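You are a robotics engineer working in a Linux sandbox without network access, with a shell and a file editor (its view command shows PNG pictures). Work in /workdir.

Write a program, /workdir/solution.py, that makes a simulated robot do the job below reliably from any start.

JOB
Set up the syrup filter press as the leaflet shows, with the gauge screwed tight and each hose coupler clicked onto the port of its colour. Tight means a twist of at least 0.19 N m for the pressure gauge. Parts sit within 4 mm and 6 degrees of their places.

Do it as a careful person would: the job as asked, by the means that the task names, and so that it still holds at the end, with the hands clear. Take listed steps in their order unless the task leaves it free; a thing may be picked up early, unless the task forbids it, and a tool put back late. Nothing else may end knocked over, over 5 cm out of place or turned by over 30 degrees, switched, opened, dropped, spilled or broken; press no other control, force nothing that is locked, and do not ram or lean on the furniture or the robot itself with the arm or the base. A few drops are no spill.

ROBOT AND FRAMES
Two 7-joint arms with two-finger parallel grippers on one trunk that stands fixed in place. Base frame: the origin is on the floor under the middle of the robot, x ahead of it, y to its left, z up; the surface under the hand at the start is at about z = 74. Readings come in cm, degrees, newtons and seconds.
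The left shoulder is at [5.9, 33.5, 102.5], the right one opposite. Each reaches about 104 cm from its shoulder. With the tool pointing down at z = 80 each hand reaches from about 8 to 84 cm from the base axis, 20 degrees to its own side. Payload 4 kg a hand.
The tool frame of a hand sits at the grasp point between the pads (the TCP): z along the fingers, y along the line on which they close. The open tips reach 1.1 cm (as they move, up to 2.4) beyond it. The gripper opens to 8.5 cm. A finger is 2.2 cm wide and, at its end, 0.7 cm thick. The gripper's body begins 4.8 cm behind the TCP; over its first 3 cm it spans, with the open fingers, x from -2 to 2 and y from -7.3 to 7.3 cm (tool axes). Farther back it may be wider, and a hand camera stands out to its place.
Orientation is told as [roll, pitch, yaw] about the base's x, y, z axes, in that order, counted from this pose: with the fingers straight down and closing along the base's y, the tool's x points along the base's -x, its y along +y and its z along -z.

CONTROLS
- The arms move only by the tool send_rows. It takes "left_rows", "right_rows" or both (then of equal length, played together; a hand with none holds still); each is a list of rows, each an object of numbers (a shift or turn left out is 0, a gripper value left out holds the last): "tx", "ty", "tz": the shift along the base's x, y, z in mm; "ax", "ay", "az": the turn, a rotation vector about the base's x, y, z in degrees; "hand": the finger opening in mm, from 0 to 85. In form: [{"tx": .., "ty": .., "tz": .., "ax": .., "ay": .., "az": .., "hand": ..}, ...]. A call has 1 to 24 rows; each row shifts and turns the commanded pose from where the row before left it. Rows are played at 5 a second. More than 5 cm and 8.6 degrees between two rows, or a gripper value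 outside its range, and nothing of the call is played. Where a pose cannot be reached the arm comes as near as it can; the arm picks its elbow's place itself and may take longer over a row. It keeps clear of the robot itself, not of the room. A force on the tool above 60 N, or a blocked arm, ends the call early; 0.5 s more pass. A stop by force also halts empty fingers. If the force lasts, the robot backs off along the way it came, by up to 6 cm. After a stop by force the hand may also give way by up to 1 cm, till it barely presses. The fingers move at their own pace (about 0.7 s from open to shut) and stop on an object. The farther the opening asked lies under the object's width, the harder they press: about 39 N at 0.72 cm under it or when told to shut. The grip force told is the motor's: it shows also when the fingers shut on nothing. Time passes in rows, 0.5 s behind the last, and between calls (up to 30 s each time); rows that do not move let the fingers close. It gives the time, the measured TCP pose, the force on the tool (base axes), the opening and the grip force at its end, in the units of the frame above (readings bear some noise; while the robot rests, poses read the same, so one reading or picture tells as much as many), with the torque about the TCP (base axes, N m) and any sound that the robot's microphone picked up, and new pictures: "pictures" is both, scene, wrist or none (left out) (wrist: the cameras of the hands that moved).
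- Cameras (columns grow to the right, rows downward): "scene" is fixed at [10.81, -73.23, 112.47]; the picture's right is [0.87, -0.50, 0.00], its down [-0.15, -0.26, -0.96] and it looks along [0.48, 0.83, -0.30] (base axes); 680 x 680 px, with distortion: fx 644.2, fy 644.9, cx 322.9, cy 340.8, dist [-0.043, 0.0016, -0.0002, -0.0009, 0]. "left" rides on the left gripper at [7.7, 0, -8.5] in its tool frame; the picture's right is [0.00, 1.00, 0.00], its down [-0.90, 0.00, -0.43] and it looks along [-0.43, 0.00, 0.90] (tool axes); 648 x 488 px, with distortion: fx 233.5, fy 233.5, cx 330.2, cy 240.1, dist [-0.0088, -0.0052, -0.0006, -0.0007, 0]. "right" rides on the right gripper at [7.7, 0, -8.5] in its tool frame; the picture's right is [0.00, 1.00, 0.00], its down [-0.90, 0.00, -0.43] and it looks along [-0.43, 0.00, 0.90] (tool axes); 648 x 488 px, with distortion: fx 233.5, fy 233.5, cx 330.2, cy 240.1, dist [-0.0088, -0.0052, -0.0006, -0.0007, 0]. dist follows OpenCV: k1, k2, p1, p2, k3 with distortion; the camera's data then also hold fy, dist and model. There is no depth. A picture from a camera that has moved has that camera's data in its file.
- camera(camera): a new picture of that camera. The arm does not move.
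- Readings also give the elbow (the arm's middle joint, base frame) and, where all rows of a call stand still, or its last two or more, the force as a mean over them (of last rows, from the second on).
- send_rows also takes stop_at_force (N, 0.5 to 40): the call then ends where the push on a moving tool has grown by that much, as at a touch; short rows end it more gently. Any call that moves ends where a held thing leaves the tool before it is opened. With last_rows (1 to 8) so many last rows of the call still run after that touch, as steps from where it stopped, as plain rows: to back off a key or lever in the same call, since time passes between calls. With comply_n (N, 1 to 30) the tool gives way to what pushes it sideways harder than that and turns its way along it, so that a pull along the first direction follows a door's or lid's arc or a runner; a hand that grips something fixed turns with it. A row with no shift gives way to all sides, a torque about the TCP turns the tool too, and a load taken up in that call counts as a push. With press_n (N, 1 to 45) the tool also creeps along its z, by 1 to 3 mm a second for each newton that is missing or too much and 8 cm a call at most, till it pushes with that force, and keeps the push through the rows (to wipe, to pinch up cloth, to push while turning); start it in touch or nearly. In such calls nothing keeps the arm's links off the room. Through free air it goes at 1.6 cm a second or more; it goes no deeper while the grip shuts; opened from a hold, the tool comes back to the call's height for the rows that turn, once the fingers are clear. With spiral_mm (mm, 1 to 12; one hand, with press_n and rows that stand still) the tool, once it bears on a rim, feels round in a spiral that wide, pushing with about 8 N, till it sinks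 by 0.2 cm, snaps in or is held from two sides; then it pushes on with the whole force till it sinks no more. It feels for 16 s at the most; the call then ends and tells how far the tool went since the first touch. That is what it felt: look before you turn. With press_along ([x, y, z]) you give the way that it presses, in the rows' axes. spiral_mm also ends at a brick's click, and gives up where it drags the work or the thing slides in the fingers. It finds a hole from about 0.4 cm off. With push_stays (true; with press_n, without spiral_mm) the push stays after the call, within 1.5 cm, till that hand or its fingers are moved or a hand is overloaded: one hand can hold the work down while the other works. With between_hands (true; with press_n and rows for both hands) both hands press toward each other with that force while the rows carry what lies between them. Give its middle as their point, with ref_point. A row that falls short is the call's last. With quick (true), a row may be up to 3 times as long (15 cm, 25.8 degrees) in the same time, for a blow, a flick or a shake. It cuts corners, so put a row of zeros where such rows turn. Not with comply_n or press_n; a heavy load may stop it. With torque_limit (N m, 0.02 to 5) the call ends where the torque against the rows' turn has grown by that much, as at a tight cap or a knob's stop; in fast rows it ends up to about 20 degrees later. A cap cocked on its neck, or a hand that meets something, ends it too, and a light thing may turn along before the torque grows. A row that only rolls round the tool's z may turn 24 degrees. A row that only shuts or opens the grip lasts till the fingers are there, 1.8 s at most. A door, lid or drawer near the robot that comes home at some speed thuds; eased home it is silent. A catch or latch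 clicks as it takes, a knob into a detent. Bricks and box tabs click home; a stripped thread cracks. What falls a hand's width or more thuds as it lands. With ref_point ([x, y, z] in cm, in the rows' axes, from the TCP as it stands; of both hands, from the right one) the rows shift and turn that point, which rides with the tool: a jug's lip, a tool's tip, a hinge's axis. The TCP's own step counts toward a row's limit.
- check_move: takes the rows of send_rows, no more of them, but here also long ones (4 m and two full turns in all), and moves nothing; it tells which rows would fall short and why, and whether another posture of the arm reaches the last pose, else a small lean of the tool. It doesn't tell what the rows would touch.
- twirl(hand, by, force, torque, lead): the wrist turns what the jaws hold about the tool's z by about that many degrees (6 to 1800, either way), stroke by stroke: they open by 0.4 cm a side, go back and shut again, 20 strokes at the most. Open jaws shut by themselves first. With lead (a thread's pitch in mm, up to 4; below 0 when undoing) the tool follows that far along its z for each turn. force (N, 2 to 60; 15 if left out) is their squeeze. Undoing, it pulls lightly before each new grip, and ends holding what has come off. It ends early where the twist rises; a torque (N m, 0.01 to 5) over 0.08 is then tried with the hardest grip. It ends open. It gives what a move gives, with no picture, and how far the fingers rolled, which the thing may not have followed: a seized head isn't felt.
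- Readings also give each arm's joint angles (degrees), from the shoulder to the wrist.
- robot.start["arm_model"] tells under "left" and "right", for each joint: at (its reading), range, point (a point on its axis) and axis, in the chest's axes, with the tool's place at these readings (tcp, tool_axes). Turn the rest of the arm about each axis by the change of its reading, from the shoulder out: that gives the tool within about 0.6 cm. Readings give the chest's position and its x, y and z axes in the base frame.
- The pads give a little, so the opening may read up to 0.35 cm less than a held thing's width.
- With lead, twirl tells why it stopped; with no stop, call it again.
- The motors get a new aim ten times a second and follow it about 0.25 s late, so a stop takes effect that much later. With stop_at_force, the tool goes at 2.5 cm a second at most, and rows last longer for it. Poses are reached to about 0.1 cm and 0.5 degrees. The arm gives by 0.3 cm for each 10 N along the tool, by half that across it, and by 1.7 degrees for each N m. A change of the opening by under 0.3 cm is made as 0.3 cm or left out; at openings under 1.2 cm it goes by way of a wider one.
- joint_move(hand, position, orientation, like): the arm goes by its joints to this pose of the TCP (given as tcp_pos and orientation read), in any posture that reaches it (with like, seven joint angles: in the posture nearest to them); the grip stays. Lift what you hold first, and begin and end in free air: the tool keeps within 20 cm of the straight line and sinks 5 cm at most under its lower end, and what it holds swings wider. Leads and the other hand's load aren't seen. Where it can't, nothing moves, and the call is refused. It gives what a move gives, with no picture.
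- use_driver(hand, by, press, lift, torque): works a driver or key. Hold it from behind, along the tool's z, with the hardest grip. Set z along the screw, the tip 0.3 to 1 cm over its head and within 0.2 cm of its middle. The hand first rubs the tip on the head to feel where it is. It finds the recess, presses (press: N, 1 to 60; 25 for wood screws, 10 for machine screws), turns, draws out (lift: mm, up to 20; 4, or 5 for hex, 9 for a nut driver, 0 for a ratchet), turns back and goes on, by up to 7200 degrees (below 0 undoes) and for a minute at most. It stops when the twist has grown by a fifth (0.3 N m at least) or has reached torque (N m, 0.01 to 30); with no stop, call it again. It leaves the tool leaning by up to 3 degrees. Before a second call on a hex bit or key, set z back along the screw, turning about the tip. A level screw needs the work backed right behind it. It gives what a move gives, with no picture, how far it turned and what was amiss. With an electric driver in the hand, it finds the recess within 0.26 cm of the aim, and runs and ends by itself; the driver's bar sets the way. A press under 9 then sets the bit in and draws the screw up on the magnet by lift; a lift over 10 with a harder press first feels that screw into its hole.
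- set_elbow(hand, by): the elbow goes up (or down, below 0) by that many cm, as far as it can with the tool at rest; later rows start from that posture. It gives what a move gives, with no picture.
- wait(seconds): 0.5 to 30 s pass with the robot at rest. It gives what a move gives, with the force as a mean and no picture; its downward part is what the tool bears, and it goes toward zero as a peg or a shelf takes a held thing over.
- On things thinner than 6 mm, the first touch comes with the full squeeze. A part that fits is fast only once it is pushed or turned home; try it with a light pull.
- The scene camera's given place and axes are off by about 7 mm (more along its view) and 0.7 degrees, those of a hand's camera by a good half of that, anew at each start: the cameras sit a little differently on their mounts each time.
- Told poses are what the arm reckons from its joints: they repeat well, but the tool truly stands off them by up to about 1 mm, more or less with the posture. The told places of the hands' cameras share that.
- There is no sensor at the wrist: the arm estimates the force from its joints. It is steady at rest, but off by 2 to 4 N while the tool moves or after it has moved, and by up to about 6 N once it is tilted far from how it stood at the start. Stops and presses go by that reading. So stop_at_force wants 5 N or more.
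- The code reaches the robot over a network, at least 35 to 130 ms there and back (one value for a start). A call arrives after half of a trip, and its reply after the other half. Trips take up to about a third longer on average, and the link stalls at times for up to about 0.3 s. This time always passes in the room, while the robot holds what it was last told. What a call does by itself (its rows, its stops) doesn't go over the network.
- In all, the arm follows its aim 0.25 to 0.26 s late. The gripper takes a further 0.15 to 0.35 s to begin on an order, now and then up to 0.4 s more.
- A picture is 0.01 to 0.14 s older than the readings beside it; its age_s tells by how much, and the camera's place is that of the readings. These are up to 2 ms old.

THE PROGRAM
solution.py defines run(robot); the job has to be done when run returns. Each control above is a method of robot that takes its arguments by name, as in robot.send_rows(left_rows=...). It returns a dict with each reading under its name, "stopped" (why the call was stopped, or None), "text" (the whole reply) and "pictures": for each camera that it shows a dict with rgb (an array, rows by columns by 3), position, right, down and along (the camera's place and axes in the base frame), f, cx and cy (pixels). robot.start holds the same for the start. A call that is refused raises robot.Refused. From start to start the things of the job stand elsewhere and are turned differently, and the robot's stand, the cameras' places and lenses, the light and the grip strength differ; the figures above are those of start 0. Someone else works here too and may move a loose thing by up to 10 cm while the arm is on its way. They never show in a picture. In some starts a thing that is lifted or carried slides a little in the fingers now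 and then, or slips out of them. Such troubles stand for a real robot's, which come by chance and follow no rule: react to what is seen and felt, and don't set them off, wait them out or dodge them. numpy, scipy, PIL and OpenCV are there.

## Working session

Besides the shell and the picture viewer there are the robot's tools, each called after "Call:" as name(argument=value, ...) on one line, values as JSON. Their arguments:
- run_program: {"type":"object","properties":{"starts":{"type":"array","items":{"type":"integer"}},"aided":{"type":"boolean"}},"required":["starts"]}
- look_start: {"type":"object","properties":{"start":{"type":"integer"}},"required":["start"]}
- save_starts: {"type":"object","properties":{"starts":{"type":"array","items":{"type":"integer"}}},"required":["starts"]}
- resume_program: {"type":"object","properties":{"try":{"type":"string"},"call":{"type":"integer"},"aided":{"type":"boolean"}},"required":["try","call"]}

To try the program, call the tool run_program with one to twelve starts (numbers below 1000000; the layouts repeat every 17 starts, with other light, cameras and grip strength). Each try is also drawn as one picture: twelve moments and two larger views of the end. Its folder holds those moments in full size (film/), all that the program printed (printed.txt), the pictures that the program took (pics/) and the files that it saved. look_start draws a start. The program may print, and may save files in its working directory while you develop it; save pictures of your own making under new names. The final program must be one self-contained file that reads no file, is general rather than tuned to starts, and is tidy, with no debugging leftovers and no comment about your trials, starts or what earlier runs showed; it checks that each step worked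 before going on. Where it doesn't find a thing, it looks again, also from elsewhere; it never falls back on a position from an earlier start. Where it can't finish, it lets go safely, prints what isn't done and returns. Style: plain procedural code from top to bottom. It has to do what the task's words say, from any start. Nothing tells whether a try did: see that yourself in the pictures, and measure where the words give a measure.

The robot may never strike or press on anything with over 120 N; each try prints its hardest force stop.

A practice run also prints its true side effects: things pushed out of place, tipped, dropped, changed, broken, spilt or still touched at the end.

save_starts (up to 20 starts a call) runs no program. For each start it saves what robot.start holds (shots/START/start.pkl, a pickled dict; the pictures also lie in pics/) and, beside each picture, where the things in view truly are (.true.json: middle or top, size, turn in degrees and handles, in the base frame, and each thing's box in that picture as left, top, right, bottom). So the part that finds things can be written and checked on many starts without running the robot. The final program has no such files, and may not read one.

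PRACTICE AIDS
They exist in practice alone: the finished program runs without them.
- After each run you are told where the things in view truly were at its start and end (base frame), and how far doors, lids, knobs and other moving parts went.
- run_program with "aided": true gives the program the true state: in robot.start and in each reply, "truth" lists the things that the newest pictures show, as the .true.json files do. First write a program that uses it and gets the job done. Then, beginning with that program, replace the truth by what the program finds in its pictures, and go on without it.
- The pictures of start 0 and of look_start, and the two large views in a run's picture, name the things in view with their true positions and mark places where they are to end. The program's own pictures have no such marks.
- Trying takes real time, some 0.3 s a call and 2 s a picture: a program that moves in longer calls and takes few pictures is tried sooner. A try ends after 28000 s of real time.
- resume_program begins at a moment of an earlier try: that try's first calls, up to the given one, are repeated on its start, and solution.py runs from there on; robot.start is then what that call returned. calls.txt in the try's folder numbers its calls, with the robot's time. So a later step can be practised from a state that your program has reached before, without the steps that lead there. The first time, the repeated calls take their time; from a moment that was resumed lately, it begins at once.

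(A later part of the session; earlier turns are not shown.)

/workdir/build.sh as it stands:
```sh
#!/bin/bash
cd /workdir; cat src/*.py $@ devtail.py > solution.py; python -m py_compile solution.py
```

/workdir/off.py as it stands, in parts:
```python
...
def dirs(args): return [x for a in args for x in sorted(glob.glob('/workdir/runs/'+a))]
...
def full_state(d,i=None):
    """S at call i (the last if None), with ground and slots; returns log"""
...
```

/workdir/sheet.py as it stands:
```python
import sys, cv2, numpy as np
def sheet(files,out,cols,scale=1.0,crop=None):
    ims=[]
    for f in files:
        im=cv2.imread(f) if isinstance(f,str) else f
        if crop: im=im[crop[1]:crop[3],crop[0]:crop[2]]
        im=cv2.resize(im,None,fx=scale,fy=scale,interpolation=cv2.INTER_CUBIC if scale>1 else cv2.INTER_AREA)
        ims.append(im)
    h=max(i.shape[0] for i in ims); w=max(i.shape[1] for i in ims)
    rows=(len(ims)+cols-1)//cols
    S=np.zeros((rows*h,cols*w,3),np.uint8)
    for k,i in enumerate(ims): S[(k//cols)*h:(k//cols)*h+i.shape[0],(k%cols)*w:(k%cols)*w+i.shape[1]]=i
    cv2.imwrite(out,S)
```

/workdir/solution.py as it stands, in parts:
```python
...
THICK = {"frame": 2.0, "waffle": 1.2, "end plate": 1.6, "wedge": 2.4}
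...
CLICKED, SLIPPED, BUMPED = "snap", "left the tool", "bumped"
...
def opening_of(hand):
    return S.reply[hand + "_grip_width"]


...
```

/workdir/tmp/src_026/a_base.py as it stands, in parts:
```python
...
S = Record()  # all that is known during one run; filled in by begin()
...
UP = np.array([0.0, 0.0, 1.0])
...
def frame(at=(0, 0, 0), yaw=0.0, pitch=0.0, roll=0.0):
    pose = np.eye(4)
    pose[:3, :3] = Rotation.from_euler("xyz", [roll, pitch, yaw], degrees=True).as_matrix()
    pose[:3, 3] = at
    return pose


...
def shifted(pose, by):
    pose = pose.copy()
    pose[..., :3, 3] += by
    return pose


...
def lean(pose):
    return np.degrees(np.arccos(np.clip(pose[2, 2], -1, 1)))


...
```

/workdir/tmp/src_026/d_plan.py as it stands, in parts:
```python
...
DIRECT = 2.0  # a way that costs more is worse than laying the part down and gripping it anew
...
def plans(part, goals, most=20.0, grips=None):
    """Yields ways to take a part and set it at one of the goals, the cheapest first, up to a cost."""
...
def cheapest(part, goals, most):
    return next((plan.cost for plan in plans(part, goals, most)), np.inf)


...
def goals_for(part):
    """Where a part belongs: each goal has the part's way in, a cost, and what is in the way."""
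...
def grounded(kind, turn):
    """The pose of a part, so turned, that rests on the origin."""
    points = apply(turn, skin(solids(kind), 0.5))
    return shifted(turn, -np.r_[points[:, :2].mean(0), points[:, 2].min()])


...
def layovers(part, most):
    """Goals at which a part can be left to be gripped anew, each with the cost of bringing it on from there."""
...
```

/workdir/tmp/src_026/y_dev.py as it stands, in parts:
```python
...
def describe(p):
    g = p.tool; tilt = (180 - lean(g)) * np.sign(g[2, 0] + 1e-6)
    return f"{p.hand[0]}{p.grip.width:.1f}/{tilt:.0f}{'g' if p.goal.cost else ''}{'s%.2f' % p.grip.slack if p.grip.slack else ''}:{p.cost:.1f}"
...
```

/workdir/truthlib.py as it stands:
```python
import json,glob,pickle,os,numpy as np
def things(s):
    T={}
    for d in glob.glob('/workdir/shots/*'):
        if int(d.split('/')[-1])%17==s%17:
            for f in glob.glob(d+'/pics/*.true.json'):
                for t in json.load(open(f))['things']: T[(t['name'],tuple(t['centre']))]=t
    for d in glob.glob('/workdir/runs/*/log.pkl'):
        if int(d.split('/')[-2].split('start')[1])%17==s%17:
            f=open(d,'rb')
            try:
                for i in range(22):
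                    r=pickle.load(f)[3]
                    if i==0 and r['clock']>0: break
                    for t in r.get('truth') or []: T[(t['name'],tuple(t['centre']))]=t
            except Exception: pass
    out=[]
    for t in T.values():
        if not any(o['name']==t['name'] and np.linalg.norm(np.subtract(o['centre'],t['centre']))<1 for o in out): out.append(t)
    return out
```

```bash
cd /workdir && ./py t_route.py '026_*' | cut -c1-420; grep -h "left the tool" runs/0[12]*/printed.txt | wc -l; for r in runs/01[5-9]_* runs/02*; do ./pr $(basename $r) 'left the tool' 260 | sed 's/F \[.*\] w//; s/stopped in row/row/; s/: the held.*//; s/  */ /g' | sed "s/^/$(basename $r)/"; done | cut -c1-130
```

```text
026_start58 f:z102,x-15..-1,n21,0.5s w:z104,x-5..1,n21,0.1s f:z103,x-12..-1,n23,0.3s w:z105,x-5..4,n20,0.0s f:z103,x-12..-1,n27,0.4s w:z105,x-5..3,n20,0.0s f:z103,x-12..-1,n31,0.5s e:z103,x-15..0,n31,0.3s w:z105,x-6..0,n19,0.0s r:z93,x-14..-13,n7,0.1s g:z84,x-14..-13,n13,0.1s g:z100,x-14..14,n39,0.3s g:z109,x-15..-0,n22,0.2s
026_start68 f:z103,x-13..0,n23,0.5s w:z102,x-0..2,n17,0.1s f:z108,x-22..4,n36,2.7s w:z103,x-0..2,n18,0.1s f:z106,x-12..0,n29,0.6s w:z103,x1..3,n16,0.0s f:z106,x-13..1,n32,0.7s e:z103,x-17..1,n31,0.5s w:z103,x1..4,n16,0.0s r:z94,x-16..-8,n13,0.1s g:z85,x-15..-6,n22,0.2s g:z96,x-16..8,n20,0.2s g:z109,x-15..-1,n18,0.2s
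026_start69 f:z108,x-1..9,n25,0.4s w:z102,x-0..6,n18,0.1s f:z106,x-0..12,n27,0.3s w:z103,x0..7,n19,0.1s f:z106,x1..10,n29,0.3s w:z103,x1..7,n17,0.0s
026_start75 f:z102,x-15..-1,n21,0.4s w:z101,x-3..0,n5,0.0s f:z103,x-12..-1,n23,0.4s w:z105,x-5..3,n20,0.0s f:z103,x-12..-1,n27,0.4s w:z105,x-5..3,n20,0.0s f:z103,x-12..-1,n31,0.4s e:z103,x-15..0,n31,0.3s w:z105,x-6..0,n19,0.0s r:z93,x-14..-11,n7,0.1s g:z85,x-14..-6,n15,0.1s g:z100,x-14..14,n39,0.3s g:z109,x-15..-0,n23,0.2s
026_start76 f:z103,x-0..3,n18,0.1s w:z105,x-12..1,n27,0.5s f:z103,x0..3,n18,0.1s w:z103,x-11..3,n29,0.5s f:z103,x-0..3,n16,0.1s w:z108,x0..10,n34,0.5s f:z103,x-0..3,n16,0.0s e:z103,x-0..2,n18,0.0s w:z114,x0..14,n40,0.8s r:z94,x-12..6,n27,0.2s g:z96,x-14..-6,n29,4.6s g:z109,x-12..10,n35,3.1s
026_start77 f:z103,x1..7,n23,0.2s w:z105,x1..16,n34,0.3s f:z103,x0..8,n23,0.1s w:z108,x-1..13,n28,0.4s f:z103,x-8..5,n23,0.1s w:z106,x-10..8,n30,0.7s f:z103,x-2..8,n23,0.1s e:z103,x-2..10,n23,0.0s w:z106,x-9..10,n34,0.7s r:z94,x-11..2,n10,0.1s g:z94,x-6..-0,n24,0.4s g:z109,x-10..9,n41,0.8s
026_start78 f:z103,x-2..5,n21,0.2s w:z105,x-0..10,n22,0.2s f:z103,x-0..6,n20,0.1s w:z103,x0..10,n24,0.2s f:z103,x0..8,n18,0.1s w:z103,x1..11,n28,0.2s f:z103,x1..9,n19,0.1s e:z103,x2..11,n20,0.1s w:z103,x2..12,n32,0.3s r:z85,x-10..-4,n24,0.1s r:z94,x-10..-2,n9,0.1s g:z93,x-14..-7,n25,0.3s g:z106,x-16..15,n42,0.8s
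026_start79 f:z114,x1..11,n29,0.7s w:z102,x-5..1,n21,0.1s f:z106,x-11..4,n28,0.8s w:z103,x-0..0,n19,0.1s f:z106,x-11..5,n31,1.0s w:z103,x-1..0,n19,0.1s
026_start80 f:z108,x-1..9,n24,0.4s w:z104,x-2..5,n20,0.1s f:z108,x-11..5,n32,0.6s w:z102,x-4..8,n21,0.1s f:z108,x-0..11,n33,0.4s w:z99,x2..11,n19,0.1s f:z103,x-12..1,n34,0.4s e:z103,x-13..0,n36,0.5s w:z114,x4..14,n19,0.0s r:z97,x-8..12,n18,0.1s r:z94,x-11..-1,n10,0.1s g:z87,x-14..-6,n24,0.3s g:z94,x-11..5,n12,0.1s g:z109,x-12..1,n25,0.2s
026_start81 f:z103,x-1..0,n19,0.2s w:z104,x-13..0,n22,0.4s f:z103,x-0..2,n18,0.1s w:z103,x-13..-0,n24,0.3s f:z103,x0..8,n18,0.0s w:z106,x-5..10,n31,0.4s f:z103,x0..9,n18,0.0s e:z103,x0..9,n19,0.0s w:z106,x-5..10,n36,0.5s r:z94,x2..4,n7,0.1s g:z95,x-22..-17,n7,0.1s g:z109,x-13..-0,n24,0.4s
026_start82 f:z103,x-1..6,n41,0.4s w:z102,x-2..4,n21,0.1s f:z108,x-3..12,n28,0.5s w:z103,x-2..-0,n19,0.1s f:z108,x-5..10,n33,0.6s w:z103,x-2..5,n20,0.0s f:z106,x-14..-0,n31,0.7s e:z103,x-15..-0,n29,0.4s w:z103,x-3..4,n20,0.0s r:z96,x-0..13,n36,1.0s r:z94,x-12..13,n26,0.5s g:z85,x-15..7,n29,1.1s g:z94,x5..13,n25,0.4s g:z109,x-13..1,n19,0.2s
026_start84 f:z114,x-0..10,n30,0.7s w:z102,x-0..6,n20,0.1s f:z108,x-0..10,n28,0.4s w:z103,x-2..4,n21,0.1s f:z108,x-0..10,n32,0.4s w:z103,x-4..4,n20,0.0s f:z108,x7..9,n18,0.0s e:z106,x7..14,n32,0.2s w:z103,x-6..3,n20,0.0s r:z93,x-10..-7,n54,0.7s g:z85,x3..12,n12,0.1s g:z102,x4..13,n18,0.1s g:z109,x-14..-1,n24,0.2s
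[  1.   104.48  24.28   0.29] [ 0.   96.88 22.41  0.45] [  1.   114.    54.     4.55]
41
016_start11 #235 491.8 send_ r [26.37, -22.17, 82.14] [-0.1, -40.0, -139.5] 0.0 row 6
016_start11 #285 593.2 send_ r [25.8, 10.95, 82.95] [0.1, 10.1, 177.1] 0.0 row 7
016_start11 #321 666.5 send_ r {'press_n': 6} [41.11, 15.65, 103.11] [-1.0, 29.4, -129.8] 3.09 row 8
016_start13 #57 135.0 send_ l [50.19, 33.16, 92.86] [0.2, 0.1, -118.9] 0.0 row 7
016_start15 #139 302.4 send_ l [50.18, 35.91, 90.67] [-0.2, -0.3, 84.0] 0.0 row 4
016_start22 #114 248.9 send_ r [44.27, -44.43, 91.95] [-0.2, -0.3, 61.1] 0.0 row 6
016_start7 #253 505.7 send_ r [78.72, -29.44, 95.73] [-15.1, 0.2, 122.2] 0.0 heard: thud row 7
016_start7 #267 527.4 send_ r [71.71, -3.34, 96.05] [37.4, 1.2, -92.8] 0.0 row 16
016_start7 #280 548.1 send_ r [63.48, -13.36, 82.79] [-0.1, 10.0, 90.4] 0.0 row 7
017_start25 #149 298.0 send_ r [32.09, -13.58, 96.24] [0.0, -11.8, -163.4] 0.0 heard: thud row 8
017_start27 #78 182.3 send_ r [46.63, -24.76, 92.87] [0.4, 0.0, -82.9] 0.0 row 7
017_start28 #190 390.8 send_ l [46.13, 43.9, 92.43] [-0.1, -0.2, 80.5] 0.0 row 6
018_start31 #236 526.5 send_ l [63.22, 37.09, 82.42] [0.2, 19.8, 90.2] 0.0 row 6
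018_start32 #80 182.8 send_ r [38.32, -16.08, 108.01] [0.2, 0.0, -82.8] 0.0 heard: thud row 16
018_start37 #23 68.3 send_ l [56.54, 24.93, 92.82] [-0.2, -10.0, 60.5] 0.0 row 6
018_start37 #64 153.5 send_ r [54.28, -26.47, 92.91] [-0.1, 0.0, 59.6] 0.0 row 7
018_start39 #232 529.1 send_ r [50.47, -24.17, 79.41] [21.6, -5.2, -6.1] 2.52 row 3
018_start40 #60 142.5 send_ l [45.49, 31.38, 91.77] [0.0, -0.4, 59.6] 0.0 row 5
018_start40 #103 229.1 send_ r [52.43, -26.69, 101.83] [-0.4, 0.4, 109.0] 0.0 row 8
018_start41 #188 407.4 send_ l [66.17, 45.59, 92.0] [0.1, 29.9, 94.3] 0.0 row 5
019_start46 #61 146.1 send_ l [68.0, 30.73, 108.84] [0.5, 20.3, -156.9] 0.0 heard: thud row 9
019_start49 #98 222.1 send_ l [49.74, 31.0, 91.48] [-0.3, 0.0, 84.0] 0.0 row 5
019_start49 #155 343.2 send_ l [50.28, 36.0, 91.94] [0.1, 0.0, 84.1] 0.0 row 6
019_start50 #91 215.0 send_ l [42.62, 62.38, 113.99] [0.2, 10.1, -97.3] 0.0 heard: thud row 20
020_start2 #236 577.3 send_ l {'stop_at_force': 15} [67.04, 36.88, 82.44] [-0.6, 1.1, -161.2] 0.0 row 6
024_start53 #249 501.6 send_ l [33.54, -21.84, 82.62] [0.2, -9.9, 153.8] 0.0 row 6
024_start55 #45 108.2 send_ r [72.0, -20.57, 95.27] [0.2, 19.8, 174.7] 0.0 row 7
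024_start58 #145 283.4 send_ l [66.75, 36.53, 91.05] [0.2, 40.2, 94.3] 0.0 row 5
025_start64 #108 234.5 send_ l [52.57, 37.39, 92.75] [0.0, -0.1, 61.2] 0.0 row 6
025_start68 #46 108.3 send_ r [56.5, -17.3, 92.89] [-0.1, -0.1, 98.5] 0.0 row 7
025_start68 #152 316.9 send_ r [57.93, -27.17, 92.46] [-0.1, 0.2, 98.2] 0.0 row 6
025_start73 #364 724.9 send_ l [34.17, -1.48, 90.76] [0.0, 9.9, -140.1] 2.24 row 7
026_start68 #67 147.9 send_ l [53.07, 30.59, 102.37] [-0.3, -0.1, 118.3] 0.0 row 6
026_start68 #131 276.3 send_ l [50.61, 35.01, 92.07] [-0.1, 0.2, 118.4] 0.0 row 6
026_start68 #303 604.0 send_ r [49.94, -21.53, 94.24] [-18.4, -37.6, 118.1] 0.0 heard: thud row 10
026_start69 #152 313.7 send_ l [58.45, 30.04, 105.9] [0.0, -0.3, 74.4] 0.0 heard: thud row 13
026_start75 #58 133.0 send_ r [69.36, 7.84, 103.58] [0.3, 50.0, -89.4] 0.0 row 22
026_start76 #171 351.4 send_ l [47.14, 52.48, 93.96] [0.0, 0.1, -91.4] 0.0 row 8
026_start80 #308 618.9 send_ r [80.08, -17.3, 80.97] [-4.6, 23.6, 175.8] 3.23 row 5
026_start84 #52 116.5 send_ l [48.51, 19.66, 91.86] [-0.1, -0.3, 68.1] 0.0 row 6
```

```bash
cd /workdir && cat src/y_dev.py devtail.py | head -90; cat t_fallen.py; cat tmp/inject.py
```

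```text
TRUTH = []
_NAMES = {'frame': 'filter frame', 'waffle': 'waffle plate', 'end plate': 'end plate', 'wedge': 'closing wedge', 'gauge': 'pressure gauge', 'red coupler': 'hose coupler', 'green coupler': 'hose coupler', 'stand': 'filter press stand', 'frame rack': 'slotted holder', 'waffle rack': 'slotted holder'}
def report(what, items, views):
    for item in items:
        h = TALL.get(item.kind) or {'gauge': 3.07, 'stand': 27.0}.get(item.kind, 5 if 'rack' in item.kind else 4.58)
        c = apply(item.pose, (0, 0, h / 2))
        ts = [t for t in TRUTH if t['name'] == _NAMES.get(item.kind)]
        t = min(ts, key=lambda t: norm(c - t['centre'])) if ts else None
        rel = to_numbers(in_stand(item) @ frame((0, 0, EAR_LOW if item.kind in THICK else 0))) if what == 'placed' else np.r_[c, to_numbers(item.pose)[3:]]
        if what != 'placed' or item is items[-1]:
            print(what, item.kind, rel, 'edge', edge_share(item, views)[0].round(2), 'col', colour_share(item, views)[0].round(2), *(['err', (c - t['centre']).round(2), 'true yaw', t['yaw'], 'tilt', t['tilt']] if t else []))
    if len(views) > 3: print('   mounts', *[np.r_[difference(np.eye(4), S.mount[h])] for h in HANDS])
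def describe(p):
    g = p.tool; tilt = (180 - lean(g)) * np.sign(g[2, 0] + 1e-6)
    return f"{p.hand[0]}{p.grip.width:.1f}/{tilt:.0f}{'g' if p.goal.cost else ''}{'s%.2f' % p.grip.slack if p.grip.slack else ''}:{p.cost:.1f}"
def judge():
    pass


# ---- development wrapper
import pickle as _pk, time as _tm
_run = run
class _Spy:
    def __init__(s, r): s.r = r; s.start = r.start; s.Refused = r.Refused; s.n = 0; s.f = open('log.pkl', 'wb'); s.t0 = _tm.process_time(); s.save('start', {}, r.start)
    def save(s, name, k, r):
        r = dict(r)
        if r.get('truth') and r.get('pictures'): TRUTH[:] = r['truth']
        if r.get('pictures'): r['pictures'] = {c: {**p, 'rgb': cv2.imencode('.jpg', np.asarray(p['rgb'])[:, :, ::-1], [1, 96, cv2.IMWRITE_JPEG_SAMPLING_FACTOR, 0x111111])[1]} for c, p in r['pictures'].items()}
        st = dict(things=[(t.kind, t.pose.copy()) for t in getattr(S, 'things', [])], mount=dict(getattr(S, 'mount', {})), table=getattr(S, 'table', 74))
        _pk.dump((s.n, name, k, r, st), s.f); s.f.flush()
    def __getattr__(s, name):
        def f(**k):
            s.n += 1
            r = getattr(s.r, name)(**k); s.save(name, k, r)
            h = k.get('hand') or ('left' if 'left_rows' in k else 'right' if 'right_rows' in k else None)
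            extra = [l[:230] for l in r['text'].split('\n') if not l.startswith(('left_', 'right_', 'chest', 'clock')) and 'joints allow' not in l]
            if name == 'check_move':
                if 'short' in r['text']: print(f'   #{s.n} check', extra)
            elif h: print(f'   #{s.n}', r['clock'], name[:5], h[0], {a: b for a, b in k.items() if not a.endswith('rows') and a not in ('hand', 'position', 'orientation', 'like', 'press_along')} or '', r[h + '_tcp_pos'], r[h + '_orientation'], 'F', r[h + '_ft_force'], 'T', r[h + '_wrist_torque'], 'w', r[h + '_grip_width'], 'q', [round(x) for x in r[h + '_joint angles']], *extra)
            else: print(f'   #{s.n}', name, *k.values(), *[e for e in extra if 'sound' in e or 'heard' in e])
            return r
        return f
def run(robot):
    np.set_printoptions(precision=2, suppress=True, linewidth=200)
    spy = _Spy(robot); w = _tm.time()
    _run(spy)
    spy.camera(camera='scene'); judge()
    print('cpu', round(_tm.process_time() - spy.t0), 'wall', round(_tm.time() - w)); print(' ' * 2500)
"""plans for the located fallen parts"""
from off import *
C=pickle.load(open('tmp/drops.pkl','rb')); F=pickle.load(open('tmp/found.pkl','rb')); pick=[int(a) for a in sys.argv[1:]]
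for i,c in enumerate(C):
    if i not in F or not c['true'] or (pick and i not in pick): continue
    case_views(c); p=thing(c['kind'],c['source']); p.pose=F[i]; S.things.append(p)
    if norm(middle_of(p)-c['true']['centre'])>1.5: print(i,'not located'); continue
    t0=time.time(); pl=next(plans(p,goals_for(p)),None); out=[describe(pl) if pl else 'NONE']
    enough=DIRECT+2*(p.kind in THICK)
    if not pl or pl.cost>enough:
        G=layovers(p,enough-0.2); pl=next(plans(p,G,grips=[*grips_on(p.kind),*rim_grips(p.kind)] if p.kind in THICK else None),None); out+=[len(G),describe(pl) if pl else 'NONE']
        if pl: out+=[pl.goal.way[-1][:3,3].round(),lean(pl.goal.way[-1]).round()]
    print(i,p.kind,middle_of(p).round(),lean(p.pose).round(),*out,round(time.time()-t0),flush=True)


import sys as _sys
_call = call
DROPS = Record(chance=0.45, left=4, random=None, kinds=None)
def call(name, **k):
    """opens the fingers on the way, to practise finding a fallen part"""
    f = _sys._getframe(2); hand = 'left' if 'left_rows' in k else 'right'
    if DROPS.random is None: DROPS.random = np.random.default_rng(int(np.asarray(S.robot.start['pictures']['left']['rgb']).sum()))
    load = f.f_locals.get('load') if f.f_code.co_name == 'travel' else None
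    if name == 'send_rows' and load is not None and DROPS.left and len(k[hand + '_rows']) > 5 and not getattr(load, 'dropped', 0) and (DROPS.kinds is None or load.kind in DROPS.kinds) and DROPS.random.random() < DROPS.chance:
        rows = [dict(r) for r in k[hand + '_rows']]; at = int(DROPS.random.integers(2, len(rows) - 2)); DROPS.left -= 1; load.dropped = 1
        rows[at]['hand'] = 10 * opening_of(hand) + 8
        _call(name, **{hand + '_rows': rows[:at + 3]})
        _call(name, **{hand + '_rows': [{'hand': 0.0}, {}]})
        print('DROPPED', load.kind, at, len(rows), S.reply[hand + '_tcp_pos'])
        S.reply = {**S.reply, 'stopped': 'the held thing left the tool'}; S.events.add(SLIPPED)
        return S.reply
    return _call(name, **k)
```

```bash
cd /workdir && cat > t_gauge.py <<'E'
"""plans for a gauge that lies face down or on its side"""
from off import *
for d in dirs(sys.argv[1:]):
    L=full_state(d); first=[e[4] for e in L if any(k=='gauge' for k,_ in e[4]['things'])][0]
    P=[p for k,p in first['things'] if k=='gauge'][0]; g=[t for t in S.things if t.kind=='gauge'][0]; g.slot=g.source=P
    for name,turn in (('down',frame(pitch=180)),('side0',frame(pitch=90)),('side90',frame(yaw=90,pitch=90)),('side180',frame(yaw=180,pitch=90)),('nut',frame(yaw=-90,pitch=55))):
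        g.pose=shifted(grounded('gauge',turn),P[:3,3]); out=[]; t0=time.time()
        for step in range(4):
            direct=cheapest(g,goals_for(g),20)
            if direct<DIRECT: out.append('direct %.1f'%direct); break
            G=layovers(g,DIRECT-0.2); pl=next(plans(g,G),None)
            if pl is None or pl.goal.cost>direct+1.5: out.append('direct %.1f (%d goals)'%(direct,len(G))); break
            out.append(describe(pl)+'->%.0f'%lean(pl.goal.way[-1])); g.pose=shifted(pl.goal.way[-1],-0.1*UP)
        print(d[-11:],name,*out,round(time.time()-t0),flush=True)
E
./py t_gauge.py 026_start77 026_start78 026_start80 026_start82
```

```text
026_start77 down r4.2/-130g:5.9->90 direct 1.6 24
026_start77 side0 direct 1.7 0
026_start77 side90 direct 1.0 0
026_start77 side180 l4.2/90g:2.8->90 direct 1.1 23
026_start77 nut direct 1.0 1
026_start78 down l4.2/-120g:4.7->90 direct 1.7 10
026_start78 side0 direct 1.6 0
026_start78 side90 direct 1.0 0
026_start78 side180 direct 1.3 0
026_start78 nut direct 0.9 0
026_start80 down r4.2/140g:3.9->90 direct 1.5 14
026_start80 side0 direct 1.4 0
026_start80 side90 direct 1.1 0
026_start80 side180 direct 0.9 0
026_start80 nut direct 0.9 0
026_start82 down l4.2/140g:4.8->90 direct 1.8 14
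026_start82 side0 l4.2/100g:3.0->90 direct 1.0 14
026_start82 side90 direct 1.2 1
026_start82 side180 direct 1.4 0
026_start82 nut direct 0.9 1
```

```bash
cd /workdir && cat > tmp/inject.py <<'E'


import sys as _sys
_call = call
DROPS = Record(random=None)
def call(name, **k):
    """opens the fingers on the way, to practise finding a fallen part"""
    f = _sys._getframe(3); hand = 'left' if 'left_rows' in k else 'right'
    if DROPS.random is None: DROPS.random = np.random.default_rng(int(np.asarray(S.robot.start['pictures']['left']['rgb']).sum()))
    load = f.f_locals.get('load') if f.f_code.co_name == 'travel' else None
    if name == 'send_rows' and load is not None and len(k[hand + '_rows']) > 5 and not getattr(load, 'dropped', 0) and DROPS.random.random() < (0.1 if load.kind in THICK else 0.45 if load.kind == 'gauge' else 0.15):
        rows = [dict(r) for r in k[hand + '_rows']]; at = int(DROPS.random.integers(2, len(rows) - 2)); load.dropped = 1
        rows[at]['hand'] = 10 * opening_of(hand) + 8
        _call(name, **{hand + '_rows': rows[:at + 3]})
        _call(name, **{hand + '_rows': [{'hand': 0.0}, {}]})
        print('DROPPED', load.kind, at, len(rows), S.reply[hand + '_tcp_pos'])
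        S.reply = {**S.reply, 'stopped': 'the held thing left the tool'}; S.events.add(SLIPPED)
        return S.reply
    return _call(name, **k)
E
./build.sh tmp/inject.py && python -c "import ast;ast.parse(open('solution.py').read())"
```

```text
(no output)
```

Call:
run_program(starts=[85,86,87,88,89,90,91,92,93,94,95,79], aided=true)

```text
start 85: the program ran to its end; ended at 1081 s after 508 calls; force stops 0; side effects: press frame0 on the floor; press plate1 was dropped, not set down; press frame0 was dropped, not set down; press frame2 was dropped, not set down; picture: runs/027_start85/film.png
truly, at the start (base frame, cm): filter press stand middle [54.9, 4.0, 87.5], turned -85.0 degrees; filter frame middle [48.2, 39.8, 80.6], turned -62.0 degrees; waffle plate middle [56.5, -16.6, 81.3], turned -82.0 degrees; filter frame middle [50.6, 35.4, 80.6], turned -62.0 degrees; waffle plate middle [57.2, -21.6, 81.3], turned -82.0 degrees; filter frame middle [52.9, 30.9, 80.6], turned -62.0 degrees; waffle plate middle [57.9, -26.5, 81.3], turned -82.0 degrees; filter frame middle [55.3, 26.5, 80.6], turned -62.0 degrees; end plate middle [45.8, 44.2, 81.3], turned -62.0 degrees; closing wedge middle [58.7, -31.5, 82.0], turned -82.0 degrees; pressure gauge middle [40.0, 14.1, 75.5], turned -29.0 degrees; hose coupler middle [39.5, 0.8, 75.1], turned 104.0 degrees; hose coupler middle [45.7, -26.5, 75.1], turned -92.0 degrees; press leaflet middle [74.6, 5.9, 95.3], turned -87.0 degrees; slotted holder middle [57.6, -24.0, 76.5], turned -82.0 degrees; slotted holder middle [50.6, 35.4, 76.5], turned -62.0 degrees
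truly, at the end (base frame, cm): filter press stand middle [54.9, 4.0, 87.5], turned -85.0 degrees; waffle plate middle [54.7, 7.0, 82.5], turned -85.0 degrees; filter frame middle [55.1, 2.2, 81.8], turned -85.0 degrees; waffle plate middle [55.0, 3.8, 82.5], turned -85.0 degrees; filter frame middle [54.7, 5.4, 81.8], turned -85.0 degrees; waffle plate middle [55.3, 0.6, 82.5], turned -85.0 degrees; filter frame middle [54.6, 8.6, 81.8], turned -85.0 degrees; end plate middle [45.8, 44.2, 81.3], turned -62.0 degrees; closing wedge middle [58.7, -31.5, 82.0], turned -82.0 degrees; pressure gauge middle [40.0, 14.1, 75.5], turned -29.0 degrees; hose coupler middle [39.5, 0.8, 75.1], turned 104.0 degrees; hose coupler middle [45.7, -26.5, 75.1], turned -92.0 degrees; slotted holder middle [50.6, 35.4, 76.5], turned -62.0 degrees

start 86: the program ran to its end; ended at 541 s after 267 calls; force stops 0; side effects: none; picture: runs/027_start86/film.png
truly, at the start (base frame, cm): filter press stand middle [48.1, 4.2, 87.5], turned -80.0 degrees; filter frame middle [57.5, 42.3, 80.6], turned -115.0 degrees; waffle plate middle [54.3, -18.3, 81.3], turned -86.0 degrees; filter frame middle [55.4, 37.8, 80.6], turned -115.0 degrees; waffle plate middle [54.6, -23.3, 81.3], turned -86.0 degrees; filter frame middle [53.3, 33.3, 80.6], turned -115.0 degrees; waffle plate middle [54.9, -28.3, 81.3], turned -86.0 degrees; filter frame middle [51.1, 28.8, 80.6], turned -115.0 degrees; end plate middle [59.7, 46.8, 81.3], turned -115.0 degrees; closing wedge middle [55.3, -33.3, 82.0], turned -86.0 degrees; pressure gauge middle [39.2, 36.7, 75.5], turned -151.0 degrees; hose coupler middle [41.4, -17.0, 75.1], turned -180.0 degrees; hose coupler middle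 [38.0, -21.6, 75.1], turned 16.0 degrees; slotted holder middle [54.8, -25.8, 76.5], turned -86.0 degrees; press leaflet middle [73.1, 4.5, 95.3], turned -88.0 degrees; slotted holder middle [55.4, 37.8, 76.5], turned -115.0 degrees
truly, at the end (base frame, cm): filter press stand middle [48.1, 4.2, 87.5], turned -80.0 degrees; filter frame middle [57.5, 42.3, 80.6], turned -115.0 degrees; waffle plate middle [47.6, 7.2, 82.5], turned -80.0 degrees; filter frame middle [55.4, 37.8, 80.6], turned -115.0 degrees; waffle plate middle [48.8, 0.3, 82.5], turned -81.0 degrees; filter frame middle [47.9, 5.6, 81.8], turned -80.0 degrees; waffle plate middle [54.9, -28.3, 81.3], turned -86.0 degrees; filter frame middle [47.3, 8.8, 81.8], turned -80.0 degrees; end plate middle [59.7, 46.8, 81.3], turned -115.0 degrees; closing wedge middle [55.3, -33.3, 82.0], turned -86.0 degrees; pressure gauge middle [39.2, 36.7, 75.5], turned -151.0 degrees; hose coupler middle [41.4, -17.0, 75.1], turned -180.0 degrees; hose coupler middle [38.0, -21.6, 75.1], turned 16.0 degrees; slotted holder middle [55.4, 37.8, 76.5], turned -115.0 degrees; slotted holder middle [54.8, -25.8, 76.5], turned -86.0 degrees

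start 87: the program ran to its end; ended at 974 s after 439 calls; force stops 0; side effects: none; picture: runs/027_start87/film.png
truly, at the start (base frame, cm): filter press stand middle [51.3, 1.8, 87.5], turned -90.0 degrees; filter frame middle [48.9, 39.7, 80.6], turned -103.0 degrees; waffle plate middle [50.6, -21.3, 81.3], turned -119.0 degrees; filter frame middle [47.8, 34.9, 80.6], turned -103.0 degrees; waffle plate middle [48.2, -25.7, 81.3], turned -119.0 degrees; filter frame middle [46.6, 30.0, 80.6], turned -103.0 degrees; waffle plate middle [45.8, -30.0, 81.3], turned -119.0 degrees; filter frame middle [45.5, 25.1, 80.6], turned -103.0 degrees; end plate middle [50.0, 44.6, 81.3], turned -103.0 degrees; closing wedge middle [43.4, -34.4, 82.0], turned -119.0 degrees; pressure gauge middle [38.4, 14.4, 75.5], turned -153.0 degrees; hose coupler middle [40.5, -45.2, 75.1], turned -74.0 degrees; hose coupler middle [34.1, -22.0, 75.1], turned -26.0 degrees; slotted holder middle [47.0, -27.8, 76.5], turned -119.0 degrees; press leaflet middle [72.0, -4.3, 95.3], turned -97.0 degrees; slotted holder middle [47.8, 34.9, 76.5], turned -103.0 degrees
truly, at the end (base frame, cm): filter press stand middle [51.3, 1.8, 87.5], turned -89.0 degrees; filter frame middle [51.4, -3.1, 81.8], turned -89.0 degrees; waffle plate middle [51.4, 4.9, 82.5], turned -89.0 degrees; filter frame middle [51.4, 0.1, 81.8], turned -89.0 degrees; waffle plate middle [51.3, 1.7, 82.5], turned -89.0 degrees; filter frame middle [51.3, 3.3, 81.8], turned -89.0 degrees; waffle plate middle [51.4, -1.5, 82.5], turned -89.0 degrees; filter frame middle [51.3, 6.5, 81.8], turned -89.0 degrees; end plate middle [51.5, -4.9, 82.5], turned -89.0 degrees; closing wedge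 middle [51.4, -7.0, 83.2], turned -89.0 degrees; pressure gauge middle [51.2, 12.1, 101.8], turned -49.0 degrees; hose coupler middle [46.0, 12.0, 87.7], turned -75.0 degrees; hose coupler middle [56.4, 12.1, 87.7], turned -149.0 degrees; slotted holder middle [47.6, 35.0, 76.5], turned -103.0 degrees; slotted holder middle [47.0, -27.9, 76.5], turned -119.0 degrees

start 88: the program ran to its end; ended at 788 s after 339 calls; force stops 0; side effects: none; picture: runs/027_start88/film.png
truly, at the start (base frame, cm): filter press stand middle [48.2, 3.0, 87.5], turned -94.0 degrees; filter frame middle [64.1, 38.1, 80.6], turned -120.0 degrees; waffle plate middle [54.7, -25.9, 81.3], turned -120.0 degrees; filter frame middle [61.6, 33.7, 80.6], turned -120.0 degrees; waffle plate middle [52.2, -30.2, 81.3], turned -120.0 degrees; filter frame middle [59.1, 29.4, 80.6], turned -120.0 degrees; waffle plate middle [49.7, -34.5, 81.3], turned -120.0 degrees; filter frame middle [56.6, 25.0, 80.6], turned -120.0 degrees; end plate middle [66.5, 42.4, 81.3], turned -120.0 degrees; closing wedge middle [47.1, -38.8, 82.0], turned -120.0 degrees; pressure gauge middle [35.8, -13.6, 75.5], turned -35.0 degrees; hose coupler middle [43.9, -15.5, 75.1], turned 47.0 degrees; hose coupler middle [37.0, -27.0, 75.1], turned 64.0 degrees; slotted holder middle [50.9, -32.3, 76.5], turned -120.0 degrees; press leaflet middle [74.0, -0.9, 95.3], turned -97.0 degrees
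truly, at the end (base frame, cm): filter press stand middle [48.2, 3.0, 87.5], turned -94.0 degrees; filter frame middle [64.1, 38.1, 80.6], turned -120.0 degrees; waffle plate middle [48.5, 6.0, 82.5], turned -94.0 degrees; filter frame middle [48.1, 1.2, 81.8], turned -94.0 degrees; waffle plate middle [48.2, 2.8, 82.5], turned -94.0 degrees; filter frame middle [48.3, 4.4, 81.8], turned -94.0 degrees; waffle plate middle [54.2, -14.5, 75.5], turned -94.0 degrees; filter frame middle [48.5, 7.6, 81.8], turned -94.0 degrees; end plate middle [66.5, 42.4, 81.3], turned -120.0 degrees; closing wedge middle [47.1, -38.8, 82.0], turned -120.0 degrees; pressure gauge middle [35.8, -13.6, 75.5], turned -35.0 degrees; hose coupler middle [43.9, -15.5, 75.1], turned 47.0 degrees; hose coupler middle [37.0, -27.0, 75.1], turned 64.0 degrees; slotted holder middle [50.9, -32.3, 76.5], turned -120.0 degrees

start 89: the program ran to its end; ended at 388 s after 186 calls; force stops 0; side effects: press plate1 on the floor; picture: runs/027_start89/film.png
truly, at the start (base frame, cm): filter press stand middle [67.6, 4.9, 87.5], turned 112.0 degrees; filter frame middle [76.4, 42.8, 80.6], turned -95.0 degrees; waffle plate middle [72.7, -20.7, 81.3], turned -95.0 degrees; filter frame middle [76.0, 37.9, 80.6], turned -95.0 degrees; waffle plate middle [72.3, -25.7, 81.3], turned -95.0 degrees; filter frame middle [75.6, 32.9, 80.6], turned -95.0 degrees; waffle plate middle [71.8, -30.7, 81.3], turned -95.0 degrees; filter frame middle [75.2, 27.9, 80.6], turned -95.0 degrees; end plate middle [76.8, 47.8, 81.3], turned -95.0 degrees; closing wedge middle [71.4, -35.7, 82.0], turned -95.0 degrees; pressure gauge middle [63.2, 36.6, 75.5], turned -105.0 degrees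; hose coupler middle [56.4, -36.9, 75.1], turned -94.0 degrees; hose coupler middle [57.8, -21.8, 75.1], turned 133.0 degrees
truly, at the end (base frame, cm): filter press stand middle [67.6, 4.9, 87.5], turned 112.0 degrees; filter frame middle [76.4, 42.8, 80.6], turned -95.0 degrees; waffle plate middle [68.8, 2.2, 82.5], turned -68.0 degrees; filter frame middle [76.0, 37.9, 80.6], turned -95.0 degrees; waffle plate middle [33.9, -20.9, 0.6], turned 16.0 degrees; filter frame middle [68.0, 3.7, 81.8], turned -68.0 degrees; waffle plate middle [71.8, -30.7, 81.3], turned -95.0 degrees; filter frame middle [69.3, 0.6, 81.8], turned -68.0 degrees; end plate middle [76.8, 47.8, 81.3], turned -95.0 degrees; closing wedge middle [71.4, -35.7, 82.0], turned -95.0 degrees; pressure gauge middle [63.2, 36.6, 75.5], turned -105.0 degrees; hose coupler middle [56.4, -36.9, 75.1], turned -94.0 degrees; hose coupler middle [57.8, -21.8, 75.1], turned 133.0 degrees

start 90: the program ran to its end; ended at 1359 s after 621 calls; force stops 0; side effects: press gauge on the floor; picture: runs/027_start90/film.png
truly, at the start (base frame, cm): filter press stand middle [44.5, -6.6, 87.5], turned -93.0 degrees; filter frame middle [53.1, 29.4, 80.6], turned -114.0 degrees; waffle plate middle [49.6, -35.0, 81.3], turned -119.0 degrees; filter frame middle [51.0, 24.8, 80.6], turned -114.0 degrees; waffle plate middle [47.1, -39.3, 81.3], turned -119.0 degrees; filter frame middle [49.0, 20.2, 80.6], turned -114.0 degrees; waffle plate middle [44.7, -43.7, 81.3], turned -119.0 degrees; filter frame middle [47.0, 15.6, 80.6], turned -114.0 degrees; end plate middle [55.1, 33.9, 81.3], turned -114.0 degrees; closing wedge middle [42.3, -48.1, 82.0], turned -119.0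 degrees; pressure gauge middle [31.6, -4.0, 75.5], turned 140.0 degrees; hose coupler middle [28.6, -19.8, 75.1], turned 180.0 degrees; hose coupler middle [51.6, -23.0, 75.1], turned 175.0 degrees; slotted holder middle [45.9, -41.5, 76.5], turned -119.0 degrees; press leaflet middle [65.1, -8.7, 95.3], turned -93.0 degrees; slotted holder middle [51.0, 24.8, 76.5], turned -114.0 degrees
truly, at the end (base frame, cm): filter press stand middle [44.5, -6.6, 87.5], turned -93.0 degrees; filter frame middle [44.1, -11.6, 81.8], turned -93.0 degrees; waffle plate middle [44.7, -3.6, 82.5], turned -93.0 degrees; filter frame middle [44.4, -8.4, 81.8], turned -93.0 degrees; waffle plate middle [44.5, -6.8, 82.5], turned -93.0 degrees; filter frame middle [44.5, -5.2, 81.8], turned -93.0 degrees; waffle plate middle [44.4, -10.0, 82.5], turned -93.0 degrees; filter frame middle [44.7, -1.9, 81.8], turned -93.0 degrees; end plate middle [44.1, -13.4, 82.5], turned -93.0 degrees; closing wedge middle [44.0, -15.4, 83.2], turned -93.0 degrees; hose coupler middle [39.9, 3.9, 87.7], turned -29.0 degrees; hose coupler middle [50.2, 3.4, 87.7], turned -38.0 degrees; slotted holder middle [45.9, -41.5, 76.5], turned -119.0 degrees; slotted holder middle [51.0, 24.8, 76.5], turned -114.0 degrees

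start 91: the program ran to its end; ended at 1065 s after 468 calls; force stops 0; side effects: none; picture: runs/027_start91/film.png
truly, at the start (base frame, cm): filter press stand middle [46.8, 4.5, 87.5], turned -88.0 degrees; filter frame middle [50.7, 40.4, 80.6], turned -120.0 degrees; waffle plate middle [51.0, -24.5, 81.3], turned -69.0 degrees; filter frame middle [48.2, 36.1, 80.6], turned -120.0 degrees; waffle plate middle [52.8, -29.2, 81.3], turned -69.0 degrees; filter frame middle [45.7, 31.8, 80.6], turned -120.0 degrees; waffle plate middle [54.5, -33.8, 81.3], turned -69.0 degrees; filter frame middle [43.1, 27.5, 80.6], turned -120.0 degrees; end plate middle [53.3, 44.7, 81.3], turned -120.0 degrees; closing wedge middle [56.3, -38.5, 82.0], turned -69.0 degrees; pressure gauge middle [37.5, -13.5, 75.5], turned 112.0 degrees; hose coupler middle [56.0, -15.5, 75.1], turned 97.0 degrees; hose coupler middle [39.8, -20.6, 75.1], turned 102.0 degrees; press leaflet middle [69.2, 2.0, 95.3], turned -93.0 degrees; slotted holder middle [48.2, 36.1, 76.5], turned -120.0 degrees; slotted holder middle [53.6, -31.5, 76.5], turned -69.0 degrees
truly, at the end (base frame, cm): filter press stand middle [46.8, 4.5, 87.5], turned -88.0 degrees; filter frame middle [47.0, -0.4, 81.8], turned 92.0 degrees; waffle plate middle [46.8, 7.6, 82.5], turned -88.0 degrees; filter frame middle [46.9, 2.8, 81.8], turned -88.0 degrees; waffle plate middle [46.9, 4.4, 82.5], turned -88.0 degrees; filter frame middle [46.8, 6.0, 81.8], turned -88.0 degrees; waffle plate middle [46.9, 1.2, 82.5], turned -88.0 degrees; filter frame middle [46.7, 9.2, 81.8], turned -88.0 degrees; end plate middle [47.1, -2.3, 82.5], turned 92.0 degrees; closing wedge middle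 [47.2, -4.3, 83.2], turned -88.0 degrees; pressure gauge middle [37.5, -13.5, 75.5], turned 112.0 degrees; hose coupler middle [57.1, 16.9, 75.1], turned 32.0 degrees; hose coupler middle [39.8, -20.6, 75.1], turned 102.0 degrees; slotted holder middle [48.2, 36.1, 76.5], turned -120.0 degrees

start 92: the program ran to its end; ended at 969 s after 454 calls; force stops 0; side effects: none; picture: runs/027_start92/film.png
truly, at the start (base frame, cm): filter press stand middle [69.5, 6.5, 87.5], turned -90.0 degrees; filter frame middle [66.4, 40.5, 80.6], turned -86.0 degrees; waffle plate middle [64.8, -20.7, 81.3], turned -94.0 degrees; filter frame middle [66.8, 35.5, 80.6], turned -86.0 degrees; waffle plate middle [64.5, -25.7, 81.3], turned -94.0 degrees; filter frame middle [67.1, 30.5, 80.6], turned -86.0 degrees; waffle plate middle [64.1, -30.7, 81.3], turned -94.0 degrees; filter frame middle [67.5, 25.5, 80.6], turned -86.0 degrees; end plate middle [66.0, 45.5, 81.3], turned -86.0 degrees; closing wedge middle [63.8, -35.7, 82.0], turned -94.0 degrees; pressure gauge middle [54.7, 9.9, 75.5], turned -178.0 degrees; hose coupler middle [56.2, -2.0, 75.1], turned -48.0 degrees; hose coupler middle [57.6, -10.5, 75.1], turned 24.0 degrees; slotted holder middle [64.3, -28.2, 76.5], turned -94.0 degrees
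truly, at the end (base frame, cm): filter press stand middle [69.5, 6.5, 87.5], turned -90.0 degrees; filter frame middle [66.4, 40.5, 80.6], turned -86.0 degrees; waffle plate middle [69.4, 9.6, 82.5], turned -90.0 degrees; filter frame middle [69.6, 4.8, 81.8], turned 91.0 degrees; waffle plate middle [69.5, 6.4, 82.5], turned -90.0 degrees; filter frame middle [69.5, 8.0, 81.8], turned -90.0 degrees; waffle plate middle [74.4, -16.0, 75.0], turned -114.0 degrees; filter frame middle [69.4, 11.2, 81.8], turned -90.0 degrees; end plate middle [66.0, 45.5, 81.3], turned -86.0 degrees; closing wedge middle [63.8, -35.7, 82.0], turned -94.0 degrees; pressure gauge middle [54.7, 9.9, 75.5], turned -178.0 degrees; hose coupler middle [56.2, -2.0, 75.1], turned -48.0 degrees; hose coupler middle [57.6, -10.5, 75.1], turned 24.0 degrees

start 93: the program ran to its end; ended at 1007 s after 491 calls; force stops 0; side effects: none; picture: runs/027_start93/film.png
truly, at the start (base frame, cm): filter press stand middle [44.0, 12.9, 87.5], turned 90.0 degrees; filter frame middle [47.0, 47.0, 80.6], turned -91.0 degrees; waffle plate middle [45.6, -15.6, 81.3], turned -69.0 degrees; filter frame middle [46.9, 42.0, 80.6], turned -91.0 degrees; waffle plate middle [47.4, -20.2, 81.3], turned -69.0 degrees; filter frame middle [46.8, 37.0, 80.6], turned -91.0 degrees; waffle plate middle [49.2, -24.9, 81.3], turned -69.0 degrees; filter frame middle [46.7, 32.0, 80.6], turned -91.0 degrees; end plate middle [47.1, 52.0, 81.3], turned -91.0 degrees; closing wedge middle [50.9, -29.6, 82.0], turned -69.0 degrees; pressure gauge middle [32.5, 41.5, 75.5], turned 99.0 degrees; hose coupler middle [32.0, -13.6, 75.1], turned 18.0 degrees; hose coupler middle [30.2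, 1.2, 75.1], turned 55.0 degrees; slotted holder middle [48.3, -22.6, 76.5], turned -69.0 degrees; press leaflet middle [66.3, 11.5, 95.3], turned -90.0 degrees; slotted holder middle [46.9, 42.0, 76.5], turned -91.0 degrees
truly, at the end (base frame, cm): filter press stand middle [44.0, 12.9, 87.5], turned 90.0 degrees; filter frame middle [44.1, 17.9, 81.8], turned -90.0 degrees; waffle plate middle [44.0, 9.9, 82.5], turned -90.0 degrees; filter frame middle [44.1, 14.7, 81.8], turned -90.0 degrees; waffle plate middle [44.0, 13.1, 82.5], turned -90.0 degrees; filter frame middle [44.1, 11.5, 81.8], turned -90.0 degrees; waffle plate middle [44.0, 16.3, 82.5], turned -90.0 degrees; filter frame middle [44.1, 8.3, 81.8], turned -90.0 degrees; end plate middle [44.0, 19.7, 82.5], turned -90.0 degrees; closing wedge middle [44.2, 21.7, 83.2], turned -90.0 degrees; pressure gauge middle [30.7, 44.2, 76.1], turned -123.0 degrees; hose coupler middle [49.1, 2.6, 87.7], turned -60.0 degrees; hose coupler middle [38.7, 2.7, 87.7], turned -135.0 degrees; slotted holder middle [48.3, -22.6, 76.5], turned -69.0 degrees; slotted holder middle [46.9, 42.0, 76.5], turned -91.0 degrees

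start 94: the program ran to its end; ended at 1172 s after 543 calls; force stops 0; side effects: none; picture: runs/027_start94/film.png
truly, at the start (base frame, cm): filter press stand middle [40.1, 9.2, 87.5], turned 107.0 degrees; filter frame middle [48.1, 50.6, 80.6], turned -118.0 degrees; waffle plate middle [45.6, -11.9, 81.3], turned -73.0 degrees; filter frame middle [45.7, 46.1, 80.6], turned -118.0 degrees; waffle plate middle [47.1, -16.6, 81.3], turned -73.0 degrees; filter frame middle [43.4, 41.7, 80.6], turned -118.0 degrees; waffle plate middle [48.5, -21.4, 81.3], turned -73.0 degrees; filter frame middle [41.0, 37.3, 80.6], turned -118.0 degrees; end plate middle [50.4, 55.0, 81.3], turned -118.0 degrees; closing wedge middle [49.9, -26.2, 82.0], turned -73.0 degrees; pressure gauge middle [29.9, 49.1, 75.5], turned -25.0 degrees; hose coupler middle [28.8, -20.1, 75.1], turned -46.0 degrees; hose coupler middle [33.5, -31.6, 75.1], turned -11.0 degrees; press leaflet middle [65.2, 8.8, 95.3], turned -91.0 degrees; slotted holder middle [47.8, -19.0, 76.5], turned -73.0 degrees
truly, at the end (base frame, cm): filter press stand middle [40.1, 9.2, 87.5], turned 107.0 degrees; filter frame middle [38.7, 13.9, 81.8], turned 107.0 degrees; waffle plate middle [41.1, 6.3, 82.5], turned 107.0 degrees; filter frame middle [39.6, 10.8, 81.8], turned 107.0 degrees; waffle plate middle [40.1, 9.3, 82.5], turned -73.0 degrees; filter frame middle [40.5, 7.8, 81.8], turned -73.0 degrees; waffle plate middle [39.1, 12.4, 82.5], turned -73.0 degrees; filter frame middle [41.5, 4.7, 81.8], turned -73.0 degrees; end plate middle [38.2, 15.7, 82.5], turned 107.0 degrees; closing wedge middle [37.5, 17.6, 83.2], turned -73.0 degrees; pressure gauge middle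 [43.2, -0.6, 101.8], turned 102.0 degrees; hose coupler middle [48.1, 0.9, 87.7], turned 132.0 degrees; hose coupler middle [38.2, -2.2, 87.7], turned 137.0 degrees; slotted holder middle [45.7, 46.1, 76.5], turned -118.0 degrees; slotted holder middle [47.8, -19.0, 76.5], turned -73.0 degrees

start 95: the program ran to its end; ended at 1748 s after 836 calls; force stops 0; side effects: press plate2 on the floor; press outlet on the floor; picture: runs/027_start95/film.png
truly, at the start (base frame, cm): filter press stand middle [41.8, 2.6, 87.5], turned 76.0 degrees; filter frame middle [47.0, 36.8, 80.6], turned -119.0 degrees; waffle plate middle [46.1, -20.6, 81.3], turned -83.0 degrees; filter frame middle [44.6, 32.5, 80.6], turned -119.0 degrees; waffle plate middle [46.7, -25.5, 81.3], turned -83.0 degrees; filter frame middle [42.2, 28.1, 80.6], turned -119.0 degrees; waffle plate middle [47.3, -30.5, 81.3], turned -83.0 degrees; filter frame middle [39.8, 23.7, 80.6], turned -119.0 degrees; end plate middle [49.4, 41.2, 81.3], turned -119.0 degrees; closing wedge middle [48.0, -35.4, 82.0], turned -83.0 degrees; pressure gauge middle [57.1, 51.2, 75.5], turned -26.0 degrees; hose coupler middle [32.1, -42.0, 75.1], turned 175.0 degrees; hose coupler middle [26.2, -21.7, 75.1], turned 146.0 degrees; slotted holder middle [47.0, -28.0, 76.5], turned -83.0 degrees; press leaflet middle [67.2, 3.6, 95.3], turned -94.0 degrees; slotted holder middle [44.6, 32.5, 76.5], turned -119.0 degrees
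truly, at the end (base frame, cm): filter press stand middle [41.8, 2.6, 87.5], turned 76.0 degrees; filter frame middle [47.0, 36.8, 80.6], turned -119.0 degrees; waffle plate middle [41.1, -0.4, 82.5], turned -104.0 degrees; filter frame middle [42.2, 4.3, 81.8], turned -104.0 degrees; waffle plate middle [41.8, 2.7, 82.5], turned -104.0 degrees; filter frame middle [41.5, 1.2, 81.8], turned -104.0 degrees; waffle plate middle [14.5, -21.5, 0.6], turned -39.0 degrees; filter frame middle [40.6, -1.9, 81.8], turned -104.0 degrees; end plate middle [49.4, 41.2, 81.3], turned -119.0 degrees; closing wedge middle [48.0, -35.4, 82.0], turned -83.0 degrees; pressure gauge middle [57.1, 51.2, 75.5], turned -26.0 degrees; hose coupler middle [32.1, -42.0, 75.1], turned 175.0 degrees; slotted holder middle [44.6, 32.5, 76.5], turned -119.0 degrees; slotted holder middle [47.0, -28.0, 76.5], turned -83.0 degrees
truly, parts that move: iron heat dial turns from 0 (shut) to 270 (open) degrees: 0 at the start, 0 to 0 on the way, 0 at the end

start 79: the program ran to its end; ended at 1147 s after 509 calls; force stops 0; side effects: press end is still touched; picture: runs/027_start79/film.png
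truly, at the start (base frame, cm): filter press stand middle [40.7, 5.5, 87.5], turned -97.0 degrees; filter frame middle [45.4, 39.5, 80.6], turned -100.0 degrees; waffle plate middle [41.2, -22.2, 81.3], turned -91.0 degrees; filter frame middle [44.5, 34.6, 80.6], turned -100.0 degrees; waffle plate middle [41.2, -27.2, 81.3], turned -91.0 degrees; filter frame middle [43.6, 29.6, 80.6], turned -100.0 degrees; waffle plate middle [41.1, -32.2, 81.3], turned -91.0 degrees; filter frame middle [42.8, 24.7, 80.6], turned -100.0 degrees; end plate middle [46.2, 44.4, 81.3], turned -100.0 degrees; closing wedge middle [41.0, -37.2, 82.0], turned -91.0 degrees; pressure gauge middle [25.9, 11.0, 75.5], turned 57.0 degrees; hose coupler middle [48.5, -15.4, 75.1], turned 111.0 degrees; hose coupler middle [26.2, -22.3, 75.1], turned 39.0 degrees; press leaflet middle [61.6, 2.6, 95.3], turned -91.0 degrees; slotted holder middle [41.1, -29.7, 76.5], turned -91.0 degrees; slotted holder middle [44.5, 34.6, 76.5], turned -100.0 degrees
truly, at the end (base frame, cm): filter press stand middle [40.7, 5.5, 87.5], turned -97.0 degrees; filter frame middle [40.1, 0.6, 81.8], turned -97.0 degrees; waffle plate middle [41.1, 8.5, 82.5], turned -97.0 degrees; filter frame middle [40.6, 3.8, 81.8], turned -97.0 degrees; waffle plate middle [40.7, 5.4, 82.5], turned -97.0 degrees; filter frame middle [40.9, 6.9, 81.8], turned -97.0 degrees; waffle plate middle [40.3, 2.2, 82.5], turned -97.0 degrees; filter frame middle [41.4, 10.1, 81.8], turned 83.0 degrees; end plate middle [-1.0, 6.6, 80.6], turned -100.0 degrees; closing wedge middle [41.0, -37.2, 82.0], turned -91.0 degrees; pressure gauge middle [25.9, 11.0, 75.5], turned 57.0 degrees; hose coupler middle [48.5, -15.4, 75.1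], turned 111.0 degrees; hose coupler middle [26.2, -22.3, 75.1], turned 39.0 degrees; slotted holder middle [41.1, -29.7, 76.5], turned -91.0 degrees; slotted holder middle [44.5, 34.6, 76.5], turned -100.0 degrees
```

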